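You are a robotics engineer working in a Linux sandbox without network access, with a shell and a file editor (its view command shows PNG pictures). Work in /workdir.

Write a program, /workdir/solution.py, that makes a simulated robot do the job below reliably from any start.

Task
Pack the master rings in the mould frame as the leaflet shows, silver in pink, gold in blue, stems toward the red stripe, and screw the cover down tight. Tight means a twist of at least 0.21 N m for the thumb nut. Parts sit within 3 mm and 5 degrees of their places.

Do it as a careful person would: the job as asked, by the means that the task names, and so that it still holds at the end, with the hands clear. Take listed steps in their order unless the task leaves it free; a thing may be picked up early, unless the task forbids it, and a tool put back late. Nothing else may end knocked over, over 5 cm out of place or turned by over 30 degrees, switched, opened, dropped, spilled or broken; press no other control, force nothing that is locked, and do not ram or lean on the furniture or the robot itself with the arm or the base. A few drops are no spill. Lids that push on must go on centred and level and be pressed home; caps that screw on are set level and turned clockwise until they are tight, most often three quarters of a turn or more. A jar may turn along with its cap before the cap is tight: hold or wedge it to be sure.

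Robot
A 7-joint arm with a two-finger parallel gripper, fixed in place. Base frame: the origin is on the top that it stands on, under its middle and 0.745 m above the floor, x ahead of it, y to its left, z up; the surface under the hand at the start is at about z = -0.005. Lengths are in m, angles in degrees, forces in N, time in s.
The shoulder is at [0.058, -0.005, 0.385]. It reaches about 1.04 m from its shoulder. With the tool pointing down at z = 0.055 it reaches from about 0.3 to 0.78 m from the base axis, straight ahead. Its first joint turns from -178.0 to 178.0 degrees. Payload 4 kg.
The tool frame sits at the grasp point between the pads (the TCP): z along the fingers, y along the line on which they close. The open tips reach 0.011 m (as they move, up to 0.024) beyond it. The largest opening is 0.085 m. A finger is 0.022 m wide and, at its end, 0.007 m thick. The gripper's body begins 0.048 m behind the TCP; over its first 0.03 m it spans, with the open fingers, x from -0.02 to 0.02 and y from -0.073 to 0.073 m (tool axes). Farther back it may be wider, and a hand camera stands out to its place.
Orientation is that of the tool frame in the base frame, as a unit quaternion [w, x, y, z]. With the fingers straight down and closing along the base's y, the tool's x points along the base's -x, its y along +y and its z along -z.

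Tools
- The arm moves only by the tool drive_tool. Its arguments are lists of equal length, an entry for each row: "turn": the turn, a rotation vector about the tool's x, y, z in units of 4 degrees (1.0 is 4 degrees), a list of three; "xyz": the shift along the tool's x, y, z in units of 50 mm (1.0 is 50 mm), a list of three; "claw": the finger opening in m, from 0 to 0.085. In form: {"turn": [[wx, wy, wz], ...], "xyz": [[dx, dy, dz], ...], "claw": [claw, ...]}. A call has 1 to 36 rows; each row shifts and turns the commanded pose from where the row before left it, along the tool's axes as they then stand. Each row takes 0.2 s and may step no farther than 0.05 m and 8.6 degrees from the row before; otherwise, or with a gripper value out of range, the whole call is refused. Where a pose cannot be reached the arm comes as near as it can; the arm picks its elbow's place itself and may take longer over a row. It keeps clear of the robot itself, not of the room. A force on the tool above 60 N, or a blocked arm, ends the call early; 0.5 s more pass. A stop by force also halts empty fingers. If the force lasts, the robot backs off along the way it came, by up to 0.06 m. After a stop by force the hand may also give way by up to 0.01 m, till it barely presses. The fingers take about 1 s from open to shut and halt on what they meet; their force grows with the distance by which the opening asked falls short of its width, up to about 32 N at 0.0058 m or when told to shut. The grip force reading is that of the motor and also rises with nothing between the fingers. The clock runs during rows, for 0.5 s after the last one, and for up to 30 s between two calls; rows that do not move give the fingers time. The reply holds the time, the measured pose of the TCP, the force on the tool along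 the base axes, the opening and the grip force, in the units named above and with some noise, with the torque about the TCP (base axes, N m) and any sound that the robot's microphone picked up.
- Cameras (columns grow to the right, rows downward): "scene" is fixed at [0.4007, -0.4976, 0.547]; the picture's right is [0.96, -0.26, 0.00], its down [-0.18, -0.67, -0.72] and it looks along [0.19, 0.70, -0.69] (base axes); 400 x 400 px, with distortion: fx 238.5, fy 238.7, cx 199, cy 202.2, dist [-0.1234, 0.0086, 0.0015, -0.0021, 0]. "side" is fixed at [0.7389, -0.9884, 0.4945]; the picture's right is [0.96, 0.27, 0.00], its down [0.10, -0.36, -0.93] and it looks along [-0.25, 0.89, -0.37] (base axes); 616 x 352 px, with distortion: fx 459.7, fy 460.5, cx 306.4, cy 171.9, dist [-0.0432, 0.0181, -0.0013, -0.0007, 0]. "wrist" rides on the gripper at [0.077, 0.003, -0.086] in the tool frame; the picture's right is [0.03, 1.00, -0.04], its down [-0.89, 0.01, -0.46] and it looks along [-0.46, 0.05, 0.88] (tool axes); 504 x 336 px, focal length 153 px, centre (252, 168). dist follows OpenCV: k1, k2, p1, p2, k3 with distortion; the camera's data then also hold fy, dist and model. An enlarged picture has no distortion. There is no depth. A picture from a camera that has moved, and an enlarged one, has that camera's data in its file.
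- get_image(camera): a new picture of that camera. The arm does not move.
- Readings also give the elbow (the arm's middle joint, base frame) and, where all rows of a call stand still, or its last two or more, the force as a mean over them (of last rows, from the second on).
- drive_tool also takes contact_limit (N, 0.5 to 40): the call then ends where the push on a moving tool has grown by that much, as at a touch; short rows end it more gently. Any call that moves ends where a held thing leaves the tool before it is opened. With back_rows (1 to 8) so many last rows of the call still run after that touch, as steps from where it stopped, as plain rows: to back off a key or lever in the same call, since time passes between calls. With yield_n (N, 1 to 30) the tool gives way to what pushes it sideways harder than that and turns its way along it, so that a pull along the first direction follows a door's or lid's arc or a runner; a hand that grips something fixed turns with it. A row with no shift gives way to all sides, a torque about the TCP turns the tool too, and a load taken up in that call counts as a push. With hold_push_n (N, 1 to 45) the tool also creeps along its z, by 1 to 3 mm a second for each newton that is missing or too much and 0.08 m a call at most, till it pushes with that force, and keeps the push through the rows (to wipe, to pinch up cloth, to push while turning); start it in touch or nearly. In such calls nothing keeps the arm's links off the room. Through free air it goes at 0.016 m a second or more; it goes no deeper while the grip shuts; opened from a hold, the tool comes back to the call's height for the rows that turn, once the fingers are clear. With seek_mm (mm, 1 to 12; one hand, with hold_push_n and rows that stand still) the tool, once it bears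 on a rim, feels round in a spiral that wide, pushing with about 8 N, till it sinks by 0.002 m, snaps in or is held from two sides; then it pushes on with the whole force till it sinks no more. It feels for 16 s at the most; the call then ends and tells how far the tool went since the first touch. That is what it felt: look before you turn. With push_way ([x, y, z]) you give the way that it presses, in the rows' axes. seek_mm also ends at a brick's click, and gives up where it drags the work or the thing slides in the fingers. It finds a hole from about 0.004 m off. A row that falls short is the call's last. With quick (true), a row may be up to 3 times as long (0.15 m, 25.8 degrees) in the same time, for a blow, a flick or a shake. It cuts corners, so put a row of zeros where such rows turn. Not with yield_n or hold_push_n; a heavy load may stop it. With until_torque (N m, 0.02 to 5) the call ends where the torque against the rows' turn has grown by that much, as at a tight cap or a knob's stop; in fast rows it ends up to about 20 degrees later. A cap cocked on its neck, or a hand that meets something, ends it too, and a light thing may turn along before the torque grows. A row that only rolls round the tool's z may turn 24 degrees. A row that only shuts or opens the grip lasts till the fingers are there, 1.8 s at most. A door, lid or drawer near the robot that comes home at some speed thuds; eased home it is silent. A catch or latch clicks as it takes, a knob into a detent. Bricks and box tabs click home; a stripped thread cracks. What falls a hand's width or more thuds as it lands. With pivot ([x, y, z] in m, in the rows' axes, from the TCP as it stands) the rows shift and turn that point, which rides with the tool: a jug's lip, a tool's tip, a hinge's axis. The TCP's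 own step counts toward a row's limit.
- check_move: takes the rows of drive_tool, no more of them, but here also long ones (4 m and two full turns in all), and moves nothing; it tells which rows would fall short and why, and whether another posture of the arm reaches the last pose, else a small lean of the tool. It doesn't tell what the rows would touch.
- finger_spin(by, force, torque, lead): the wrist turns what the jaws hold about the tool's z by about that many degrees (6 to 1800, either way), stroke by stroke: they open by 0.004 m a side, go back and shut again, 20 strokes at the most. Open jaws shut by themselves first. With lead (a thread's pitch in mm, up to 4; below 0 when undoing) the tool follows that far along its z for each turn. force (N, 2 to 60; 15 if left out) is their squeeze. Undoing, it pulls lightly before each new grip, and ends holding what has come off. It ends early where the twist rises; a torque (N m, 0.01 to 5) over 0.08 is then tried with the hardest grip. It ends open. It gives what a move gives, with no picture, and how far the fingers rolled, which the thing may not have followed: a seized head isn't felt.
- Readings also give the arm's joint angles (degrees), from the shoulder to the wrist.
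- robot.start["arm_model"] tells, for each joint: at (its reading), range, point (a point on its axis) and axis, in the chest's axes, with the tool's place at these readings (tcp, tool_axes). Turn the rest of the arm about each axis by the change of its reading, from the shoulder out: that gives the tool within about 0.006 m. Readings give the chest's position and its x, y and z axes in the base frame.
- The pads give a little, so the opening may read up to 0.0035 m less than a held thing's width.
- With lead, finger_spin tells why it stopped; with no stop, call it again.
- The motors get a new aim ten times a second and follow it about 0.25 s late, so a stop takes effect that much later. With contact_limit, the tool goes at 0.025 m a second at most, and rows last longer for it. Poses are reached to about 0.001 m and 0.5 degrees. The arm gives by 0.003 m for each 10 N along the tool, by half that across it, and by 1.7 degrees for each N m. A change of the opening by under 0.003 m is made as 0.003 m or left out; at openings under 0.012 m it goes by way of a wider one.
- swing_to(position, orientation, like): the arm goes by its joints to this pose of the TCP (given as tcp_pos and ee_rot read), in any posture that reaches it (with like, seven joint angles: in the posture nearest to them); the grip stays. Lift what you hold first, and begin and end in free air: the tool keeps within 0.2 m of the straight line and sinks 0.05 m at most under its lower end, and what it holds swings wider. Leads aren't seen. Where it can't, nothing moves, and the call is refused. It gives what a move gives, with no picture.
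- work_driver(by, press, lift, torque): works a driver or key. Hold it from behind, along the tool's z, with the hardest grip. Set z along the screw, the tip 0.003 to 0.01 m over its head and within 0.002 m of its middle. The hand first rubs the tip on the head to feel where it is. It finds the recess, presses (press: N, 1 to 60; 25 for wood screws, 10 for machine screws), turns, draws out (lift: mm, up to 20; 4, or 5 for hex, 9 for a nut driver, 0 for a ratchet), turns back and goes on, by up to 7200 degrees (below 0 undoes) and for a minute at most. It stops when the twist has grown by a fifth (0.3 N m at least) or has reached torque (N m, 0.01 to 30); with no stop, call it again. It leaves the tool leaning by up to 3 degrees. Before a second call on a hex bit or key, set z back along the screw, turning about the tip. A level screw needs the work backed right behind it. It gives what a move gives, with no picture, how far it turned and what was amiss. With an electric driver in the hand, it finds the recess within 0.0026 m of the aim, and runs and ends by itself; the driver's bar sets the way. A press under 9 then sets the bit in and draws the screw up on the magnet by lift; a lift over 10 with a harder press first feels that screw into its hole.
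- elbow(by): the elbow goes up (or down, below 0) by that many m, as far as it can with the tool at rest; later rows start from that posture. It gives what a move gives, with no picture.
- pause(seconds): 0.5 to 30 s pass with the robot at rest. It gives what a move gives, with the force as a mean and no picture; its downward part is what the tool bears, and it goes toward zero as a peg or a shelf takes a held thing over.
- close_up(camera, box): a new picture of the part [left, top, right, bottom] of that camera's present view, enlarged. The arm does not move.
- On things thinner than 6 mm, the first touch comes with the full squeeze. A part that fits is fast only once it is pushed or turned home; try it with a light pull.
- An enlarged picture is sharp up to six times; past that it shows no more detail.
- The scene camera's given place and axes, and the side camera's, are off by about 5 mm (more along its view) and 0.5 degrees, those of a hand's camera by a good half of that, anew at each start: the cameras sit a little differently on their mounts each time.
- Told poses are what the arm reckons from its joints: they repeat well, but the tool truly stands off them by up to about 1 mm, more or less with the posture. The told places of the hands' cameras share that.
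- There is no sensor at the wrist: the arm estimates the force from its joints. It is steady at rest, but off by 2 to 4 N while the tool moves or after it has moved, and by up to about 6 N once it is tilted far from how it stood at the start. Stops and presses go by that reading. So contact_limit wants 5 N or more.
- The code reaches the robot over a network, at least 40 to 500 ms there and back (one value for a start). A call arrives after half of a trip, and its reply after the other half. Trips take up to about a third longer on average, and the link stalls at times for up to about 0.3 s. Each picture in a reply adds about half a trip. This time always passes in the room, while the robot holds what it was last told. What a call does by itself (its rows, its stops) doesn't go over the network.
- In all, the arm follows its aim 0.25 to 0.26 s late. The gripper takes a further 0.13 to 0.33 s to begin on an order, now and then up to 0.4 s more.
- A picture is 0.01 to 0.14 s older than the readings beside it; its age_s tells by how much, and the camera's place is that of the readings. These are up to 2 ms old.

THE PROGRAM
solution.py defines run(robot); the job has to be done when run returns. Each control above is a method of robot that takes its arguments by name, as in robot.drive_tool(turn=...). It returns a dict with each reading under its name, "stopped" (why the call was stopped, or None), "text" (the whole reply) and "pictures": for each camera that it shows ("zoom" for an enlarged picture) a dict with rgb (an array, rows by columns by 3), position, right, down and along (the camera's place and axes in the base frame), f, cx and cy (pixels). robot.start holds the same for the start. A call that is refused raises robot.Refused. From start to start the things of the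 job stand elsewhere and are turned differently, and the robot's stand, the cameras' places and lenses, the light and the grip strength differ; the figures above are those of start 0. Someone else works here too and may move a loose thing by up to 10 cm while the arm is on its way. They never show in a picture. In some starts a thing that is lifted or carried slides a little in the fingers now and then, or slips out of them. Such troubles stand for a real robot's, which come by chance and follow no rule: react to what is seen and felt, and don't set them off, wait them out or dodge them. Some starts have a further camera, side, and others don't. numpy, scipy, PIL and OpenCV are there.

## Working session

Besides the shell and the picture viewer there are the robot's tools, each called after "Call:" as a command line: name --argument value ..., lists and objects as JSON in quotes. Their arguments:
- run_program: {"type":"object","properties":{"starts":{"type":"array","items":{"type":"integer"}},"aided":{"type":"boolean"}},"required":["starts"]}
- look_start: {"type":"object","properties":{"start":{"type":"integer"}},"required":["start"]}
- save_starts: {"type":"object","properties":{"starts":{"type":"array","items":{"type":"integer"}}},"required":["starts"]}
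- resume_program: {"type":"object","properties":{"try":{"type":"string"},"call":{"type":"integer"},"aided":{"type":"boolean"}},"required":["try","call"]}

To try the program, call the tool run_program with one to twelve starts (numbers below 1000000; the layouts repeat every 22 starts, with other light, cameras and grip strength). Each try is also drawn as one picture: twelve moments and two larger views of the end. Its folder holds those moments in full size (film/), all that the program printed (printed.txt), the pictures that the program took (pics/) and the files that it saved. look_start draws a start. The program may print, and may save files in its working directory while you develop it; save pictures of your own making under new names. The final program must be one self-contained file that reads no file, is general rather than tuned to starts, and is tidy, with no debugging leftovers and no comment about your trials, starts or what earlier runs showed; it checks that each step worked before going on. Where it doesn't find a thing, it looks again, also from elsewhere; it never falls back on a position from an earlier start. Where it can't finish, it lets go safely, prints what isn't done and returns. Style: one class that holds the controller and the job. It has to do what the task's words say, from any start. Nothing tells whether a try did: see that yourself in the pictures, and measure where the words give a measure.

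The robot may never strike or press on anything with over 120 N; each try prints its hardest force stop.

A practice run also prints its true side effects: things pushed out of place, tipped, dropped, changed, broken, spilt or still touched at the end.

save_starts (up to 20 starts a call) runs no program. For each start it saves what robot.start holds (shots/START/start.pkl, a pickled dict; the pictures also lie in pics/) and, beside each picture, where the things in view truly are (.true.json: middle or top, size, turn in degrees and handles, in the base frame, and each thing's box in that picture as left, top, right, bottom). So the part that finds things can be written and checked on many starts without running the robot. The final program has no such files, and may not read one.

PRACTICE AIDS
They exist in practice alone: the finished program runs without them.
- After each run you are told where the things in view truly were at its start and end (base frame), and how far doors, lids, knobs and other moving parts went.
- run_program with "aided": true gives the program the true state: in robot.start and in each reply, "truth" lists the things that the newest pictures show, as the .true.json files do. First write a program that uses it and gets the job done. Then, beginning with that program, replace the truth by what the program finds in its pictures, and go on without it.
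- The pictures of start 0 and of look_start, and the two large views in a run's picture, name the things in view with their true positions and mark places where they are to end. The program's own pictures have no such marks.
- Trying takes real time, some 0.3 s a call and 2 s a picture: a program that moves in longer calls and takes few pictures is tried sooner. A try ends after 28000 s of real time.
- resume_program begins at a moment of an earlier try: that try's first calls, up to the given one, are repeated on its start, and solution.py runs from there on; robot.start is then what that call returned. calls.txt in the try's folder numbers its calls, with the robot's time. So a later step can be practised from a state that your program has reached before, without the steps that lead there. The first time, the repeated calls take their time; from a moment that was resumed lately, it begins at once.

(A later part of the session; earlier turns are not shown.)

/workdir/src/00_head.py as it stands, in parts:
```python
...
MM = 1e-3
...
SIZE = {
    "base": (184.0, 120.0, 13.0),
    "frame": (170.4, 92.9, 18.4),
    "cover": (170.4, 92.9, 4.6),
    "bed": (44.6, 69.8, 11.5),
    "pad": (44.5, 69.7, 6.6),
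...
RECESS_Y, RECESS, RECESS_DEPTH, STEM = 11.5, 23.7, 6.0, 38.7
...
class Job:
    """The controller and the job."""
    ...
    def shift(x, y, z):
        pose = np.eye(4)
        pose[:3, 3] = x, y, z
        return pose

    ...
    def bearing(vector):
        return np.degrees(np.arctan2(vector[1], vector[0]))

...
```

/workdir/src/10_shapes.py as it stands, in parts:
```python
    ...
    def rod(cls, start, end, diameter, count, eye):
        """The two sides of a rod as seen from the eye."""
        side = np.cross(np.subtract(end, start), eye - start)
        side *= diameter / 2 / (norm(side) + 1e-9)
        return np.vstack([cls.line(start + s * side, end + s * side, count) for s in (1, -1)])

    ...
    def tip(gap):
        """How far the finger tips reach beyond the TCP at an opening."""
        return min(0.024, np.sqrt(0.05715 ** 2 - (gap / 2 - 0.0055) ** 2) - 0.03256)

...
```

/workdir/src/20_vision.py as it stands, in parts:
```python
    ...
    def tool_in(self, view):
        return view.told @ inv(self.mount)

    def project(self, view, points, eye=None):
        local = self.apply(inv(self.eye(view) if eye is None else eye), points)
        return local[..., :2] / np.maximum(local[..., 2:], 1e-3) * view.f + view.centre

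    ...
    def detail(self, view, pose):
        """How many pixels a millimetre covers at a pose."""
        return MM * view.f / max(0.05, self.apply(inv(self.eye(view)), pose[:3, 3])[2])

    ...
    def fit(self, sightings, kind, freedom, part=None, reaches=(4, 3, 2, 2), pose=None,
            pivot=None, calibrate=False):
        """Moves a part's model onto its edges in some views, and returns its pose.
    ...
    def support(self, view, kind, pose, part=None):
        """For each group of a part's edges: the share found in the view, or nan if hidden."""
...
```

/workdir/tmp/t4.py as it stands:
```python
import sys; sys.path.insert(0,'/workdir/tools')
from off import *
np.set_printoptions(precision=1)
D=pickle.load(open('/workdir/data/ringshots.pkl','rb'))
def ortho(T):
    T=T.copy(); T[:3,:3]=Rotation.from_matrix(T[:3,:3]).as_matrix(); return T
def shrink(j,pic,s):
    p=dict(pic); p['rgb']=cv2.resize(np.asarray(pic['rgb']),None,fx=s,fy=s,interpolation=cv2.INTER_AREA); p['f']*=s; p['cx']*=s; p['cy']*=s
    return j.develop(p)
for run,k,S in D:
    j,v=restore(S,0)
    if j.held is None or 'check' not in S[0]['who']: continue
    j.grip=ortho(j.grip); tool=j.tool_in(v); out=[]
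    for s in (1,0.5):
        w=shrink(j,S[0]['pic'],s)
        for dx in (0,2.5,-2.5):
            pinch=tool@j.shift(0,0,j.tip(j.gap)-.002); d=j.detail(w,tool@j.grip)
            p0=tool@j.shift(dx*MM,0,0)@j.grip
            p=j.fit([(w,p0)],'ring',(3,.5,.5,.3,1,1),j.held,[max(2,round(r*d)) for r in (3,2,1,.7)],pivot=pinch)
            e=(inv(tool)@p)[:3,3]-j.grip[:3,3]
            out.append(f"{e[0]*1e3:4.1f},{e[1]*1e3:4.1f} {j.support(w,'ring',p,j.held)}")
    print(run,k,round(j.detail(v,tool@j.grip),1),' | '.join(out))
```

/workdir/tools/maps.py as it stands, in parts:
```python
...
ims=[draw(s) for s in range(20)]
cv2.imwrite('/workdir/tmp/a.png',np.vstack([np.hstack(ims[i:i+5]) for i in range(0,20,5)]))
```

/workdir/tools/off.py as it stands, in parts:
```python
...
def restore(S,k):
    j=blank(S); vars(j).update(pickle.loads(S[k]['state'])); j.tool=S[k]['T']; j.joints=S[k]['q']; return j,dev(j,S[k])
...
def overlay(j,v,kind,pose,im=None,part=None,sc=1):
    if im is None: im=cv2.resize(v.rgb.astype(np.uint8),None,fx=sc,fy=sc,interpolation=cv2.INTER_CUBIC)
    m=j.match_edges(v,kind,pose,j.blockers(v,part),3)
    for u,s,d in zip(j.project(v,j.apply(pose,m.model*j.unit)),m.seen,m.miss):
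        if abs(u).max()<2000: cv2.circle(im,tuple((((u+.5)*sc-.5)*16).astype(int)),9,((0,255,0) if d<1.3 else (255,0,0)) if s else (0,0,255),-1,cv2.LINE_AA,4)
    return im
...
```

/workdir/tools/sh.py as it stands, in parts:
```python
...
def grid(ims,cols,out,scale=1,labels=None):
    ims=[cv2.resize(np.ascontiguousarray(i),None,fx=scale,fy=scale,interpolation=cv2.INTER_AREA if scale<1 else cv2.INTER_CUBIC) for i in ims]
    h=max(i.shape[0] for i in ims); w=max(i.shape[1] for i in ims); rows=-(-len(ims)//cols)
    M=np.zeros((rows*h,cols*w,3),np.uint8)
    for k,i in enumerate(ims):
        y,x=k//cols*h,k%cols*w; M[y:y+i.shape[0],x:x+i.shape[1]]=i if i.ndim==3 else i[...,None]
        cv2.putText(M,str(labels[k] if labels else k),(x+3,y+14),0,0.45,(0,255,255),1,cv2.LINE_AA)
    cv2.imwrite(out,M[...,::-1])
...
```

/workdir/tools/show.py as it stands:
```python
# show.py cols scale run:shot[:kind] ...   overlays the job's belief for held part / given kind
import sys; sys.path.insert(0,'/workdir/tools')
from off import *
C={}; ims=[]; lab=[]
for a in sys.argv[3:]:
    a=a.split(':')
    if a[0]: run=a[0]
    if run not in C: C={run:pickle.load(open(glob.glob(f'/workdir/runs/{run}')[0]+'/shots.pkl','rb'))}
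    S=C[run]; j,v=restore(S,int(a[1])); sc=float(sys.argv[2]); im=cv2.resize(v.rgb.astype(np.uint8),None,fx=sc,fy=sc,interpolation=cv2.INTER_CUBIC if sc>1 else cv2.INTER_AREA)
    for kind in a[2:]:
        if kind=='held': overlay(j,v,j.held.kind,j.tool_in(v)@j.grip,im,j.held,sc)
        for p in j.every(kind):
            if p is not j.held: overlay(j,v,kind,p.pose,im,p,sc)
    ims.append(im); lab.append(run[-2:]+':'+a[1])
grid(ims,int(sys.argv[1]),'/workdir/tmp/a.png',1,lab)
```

```bash
cd /workdir && cat > tmp/t5.py <<'E'
exec(open('/workdir/tmp/t4.py').read().split('for run,k,S in D')[0])
SIZE['band']=SIZE['ring']; E=Job.edges
def edges(self,kind,eye):
    if kind!='band': return E(self,kind,eye)
    f=self.bearing(eye); c=self.circle
    return [np.vstack([c(0,0,ZT,DO,14,f+180,150),c(0,0,ZB,DO,14,f,150)]),np.vstack([c(0,0,ZT,DI,14,f,140),c(0,0,ZB,DI,14,f+180,140)]),
            np.vstack([self.rod((0,-15,-3),(0,1-STEM,-3),2.6,14,eye)])]
Job.edges=edges
ZT,ZB,DO,DI=-.7,-5.3,21.8,17.8
ims=[]
for run,k,S in D:
    j,v=restore(S,0)
    if j.held is None or 'check' not in S[0]['who']: continue
    j.grip=ortho(j.grip); tool=j.tool_in(v); out=[]
    for s in (1,0.5):
        w=shrink(j,S[0]['pic'],s)
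        for dx in (0,2.5,-2.5):
            pinch=tool@j.shift(0,0,j.tip(j.gap)-.002); d=j.detail(w,tool@j.grip)
            p0=tool@j.shift(dx*MM,0,0)@j.grip
            p=j.fit([(w,p0)],'band',(3,.5,.5,.3,1,1),j.held,[max(2,round(r*d)) for r in ((3,2,1,.7) if dx else (1,1,.5,.5))],pivot=pinch)
            e=(inv(tool)@p)[:3,3]-j.grip[:3,3]
            out.append(f"{e[0]*1e3:4.1f},{e[1]*1e3:4.1f} {j.support(w,'band',p,j.held)}")
            if s==1 and dx==0:
                c=j.project(w,p[:3,3]).astype(int); im=overlay(j,w,'band',p,None,j.held,2); im=np.pad(im,((200,200),(200,200),(0,0))); ims.append(im[2*c[1]+30:2*c[1]+370,2*c[0]+30:2*c[0]+370].copy())
    print(run,k,' | '.join(out))
grid(ims[:12],4,'/workdir/tmp/a.png',1,['']*12)
E
python3 tmp/t5.py
```

```text
22 201  0.4, 0.2 [0.8 0.9 1. ] |  1.0, 0.4 [0.7 0.9 1. ] | -3.1, 0.2 [0.6 0.5 1. ] |  0.3, 0.2 [0.7 0.9 1. ] |  0.4, 0.2 [0.7 0.9 1. ] | -3.3, 0.2 [0.5 0.4 0.9]
22 204 -0.0, 0.0 [0.8 0.8 0.9] |  0.7,-0.5 [0.7 0.6 1. ] | -2.0, 0.0 [0.5 0.6 1. ] |  0.1,-0.1 [0.8 0.7 1. ] |  1.3,-0.0 [0.4 0.6 0.9] | -0.9, 0.1 [0.4 0.5 1. ]
22 209  0.1, 0.2 [0.9 1.  1. ] |  0.1, 0.0 [0.9 1.  1. ] | -0.5, 0.4 [0.9 1.  1. ] | -0.2, 0.2 [0.9 1.  1. ] | -0.1, 0.2 [0.9 1.  1. ] | -0.3, 0.2 [0.9 1.  1. ]
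22 212 -0.0, 0.2 [0.9 1.  0.8] |  0.5,-0.1 [0.7 0.9 1. ] | -2.8, 0.2 [0.5 0.6 0.9] |  0.0, 0.3 [0.9 0.9 1. ] |  0.7, 0.0 [0.7 0.9 1. ] | -3.6, 0.2 [0.5 0.6 1. ]
27 134 -0.1, 0.2 [1. 1. 1.] |  1.3, 0.2 [0.5 1.  1. ] | -1.3,-0.1 [0.4 0.5 0.8] | -0.3, 0.1 [1.  0.9 0.9] |  1.6, 0.0 [0.6 0.6 0.9] | -3.3, 0.1 [0.6 0.5 0.7]
27 139  0.1, 0.1 [0.9 0.9 1. ] |  0.0, 0.1 [0.9 1.  0.9] | -2.8, 0.0 [0.6 0.5 0.8] |  0.2,-0.0 [0.8 1.  1. ] |  0.2,-0.0 [0.8 1.  1. ] | -3.6, 0.0 [0.5 0.5 0.9]
27 144 -0.1,-0.2 [0.9 0.9 1. ] | -0.1,-0.2 [1. 1. 1.] | -3.0,-0.0 [0.6 0.5 0.8] |  0.0,-0.2 [0.8 1.  1. ] |  0.1,-0.2 [0.8 1.  1. ] | -3.5,-0.0 [0.5 0.5 0.9]
27 150  0.5,-0.3 [1. 1. 1.] |  0.5,-0.4 [1.  0.9 1. ] | -2.4,-0.3 [0.6 0.5 0.8] |  0.5,-0.3 [0.9 0.9 1. ] |  0.5,-0.3 [0.9 0.8 1. ] | -3.0,-0.1 [0.4 0.5 0.8]
27 156  0.6,-0.4 [1.  0.9 1. ] |  0.5,-0.4 [0.9 0.9 1. ] | -2.5,-0.3 [0.6 0.5 0.8] |  0.5,-0.4 [0.9 0.9 1. ] |  0.5,-0.3 [0.9 0.9 1. ] | -3.0,-0.2 [0.5 0.5 0.8]
29 135  0.0,-0.0 [0.7 1.  1. ] |  1.8, 0.2 [0.5 0.8 0.9] | -2.6,-0.1 [0.7 0.9 1. ] |  0.8,-0.1 [0.6 0.8 1. ] |  1.0,-0.1 [0.7 0.8 1. ] | -4.0,-0.2 [0.5 0.7 0.9]
29 138  0.5,-0.3 [0.9 0.9 1. ] |  1.5,-0.5 [0.6 0.7 0.8] | -3.0,-0.5 [0.5 0.6 0.8] |  0.5,-0.2 [0.8 0.9 1. ] |  1.9, 0.2 [0.4 0.5 0.9] | -3.4,-0.2 [0.5 0.5 1. ]
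29 148  0.7,-0.1 [0.9 1.  1. ] |  1.0,-0.2 [0.9 0.9 1. ] | -2.7,-0.2 [0.6 0.8 0.9] |  0.6,-0.1 [0.8 0.9 1. ] |  0.8,-0.2 [0.8 1.  1. ] | -3.7,-0.1 [0.5 0.6 0.9]
29 151  0.6,-0.2 [0.9 1.  1. ] |  1.8,-0.2 [0.6 0.9 1. ] | -2.9,-0.3 [0.5 0.5 1. ] |  0.5,-0.2 [0.9 1.  1. ] |  1.7,-0.1 [0.5 0.8 1. ] | -3.1,-0.3 [0.5 0.5 1. ]
```

View /workdir/tmp/a.png

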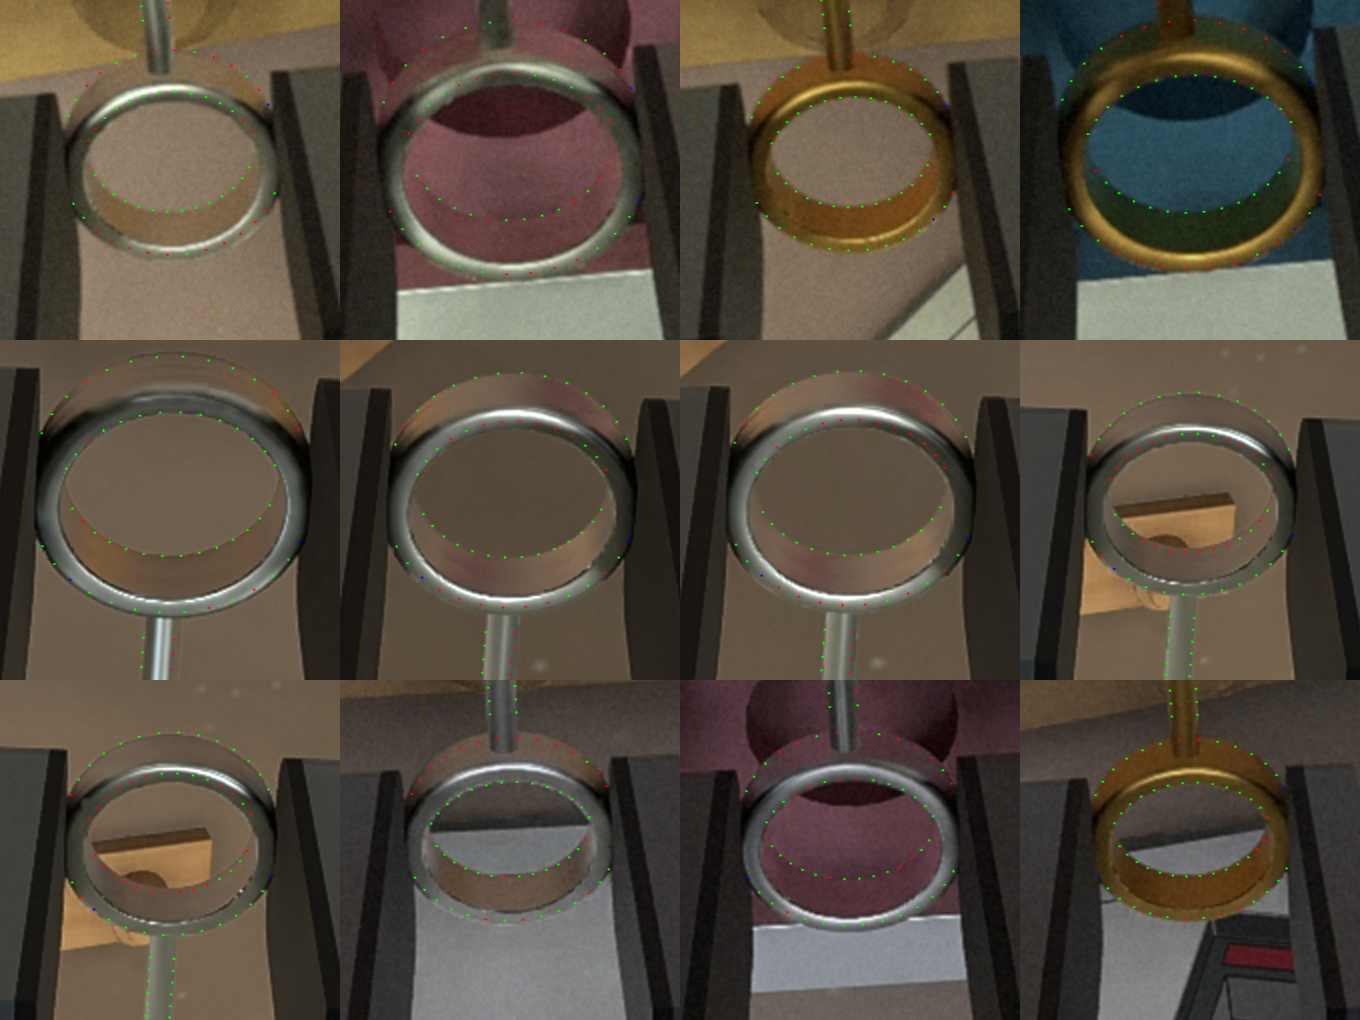

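```bash
cd /workdir && for r in 22 27 29; do grep -E "shot|DBG (grip)" runs/019_start$r/log.txt | grep -B1 -E "grip (pin|nut|cover|pad|bed|frame)" | grep -v "^--" | awk '/shot/{printf "%s:", $3} /DBG/{printf "%s ", $3}'; echo; done; a=$(grep -E "shot|DBG (grip)" runs/019_start22/log.txt | grep -B1 "grip pin" | awk '/shot/{print $3}' | tr '\n' ' '); set -- $a; b=$(grep -E "shot|DBG (grip)" runs/019_start27/log.txt | grep -B1 "grip pin" | awk '/shot/{print $3}' | head -2| tr '\n' ' '); python3 tools/show.py 3 1 019_start22:$1:held :$2:held :$4:held 019_start27:${b%% *}:held :$(echo $b | cut -d' ' -f2):held 019_start22:230:held
```

```text
155:pin 158:pin 163:pin 166:pin 171:frame 174:frame 185:bed 188:bed 193:bed 196:bed 217:pad 220:pad 227:pad 230:pad 235:cover 238:cover 249:nut 252:nut 259:nut 262:nut 
94:pin 97:pin 102:pin 105:pin 110:frame 113:frame 118:bed 121:bed 126:bed 129:bed 
95:pin 98:pin 103:pin 106:pin 111:frame 114:frame 119:bed 122:bed 127:bed 130:bed 156:pad 159:pad 166:pad 171:pad 174:pad 179:cover 182:cover 183:cover 188:cover 191:cover 192:cover 197:cover 
```

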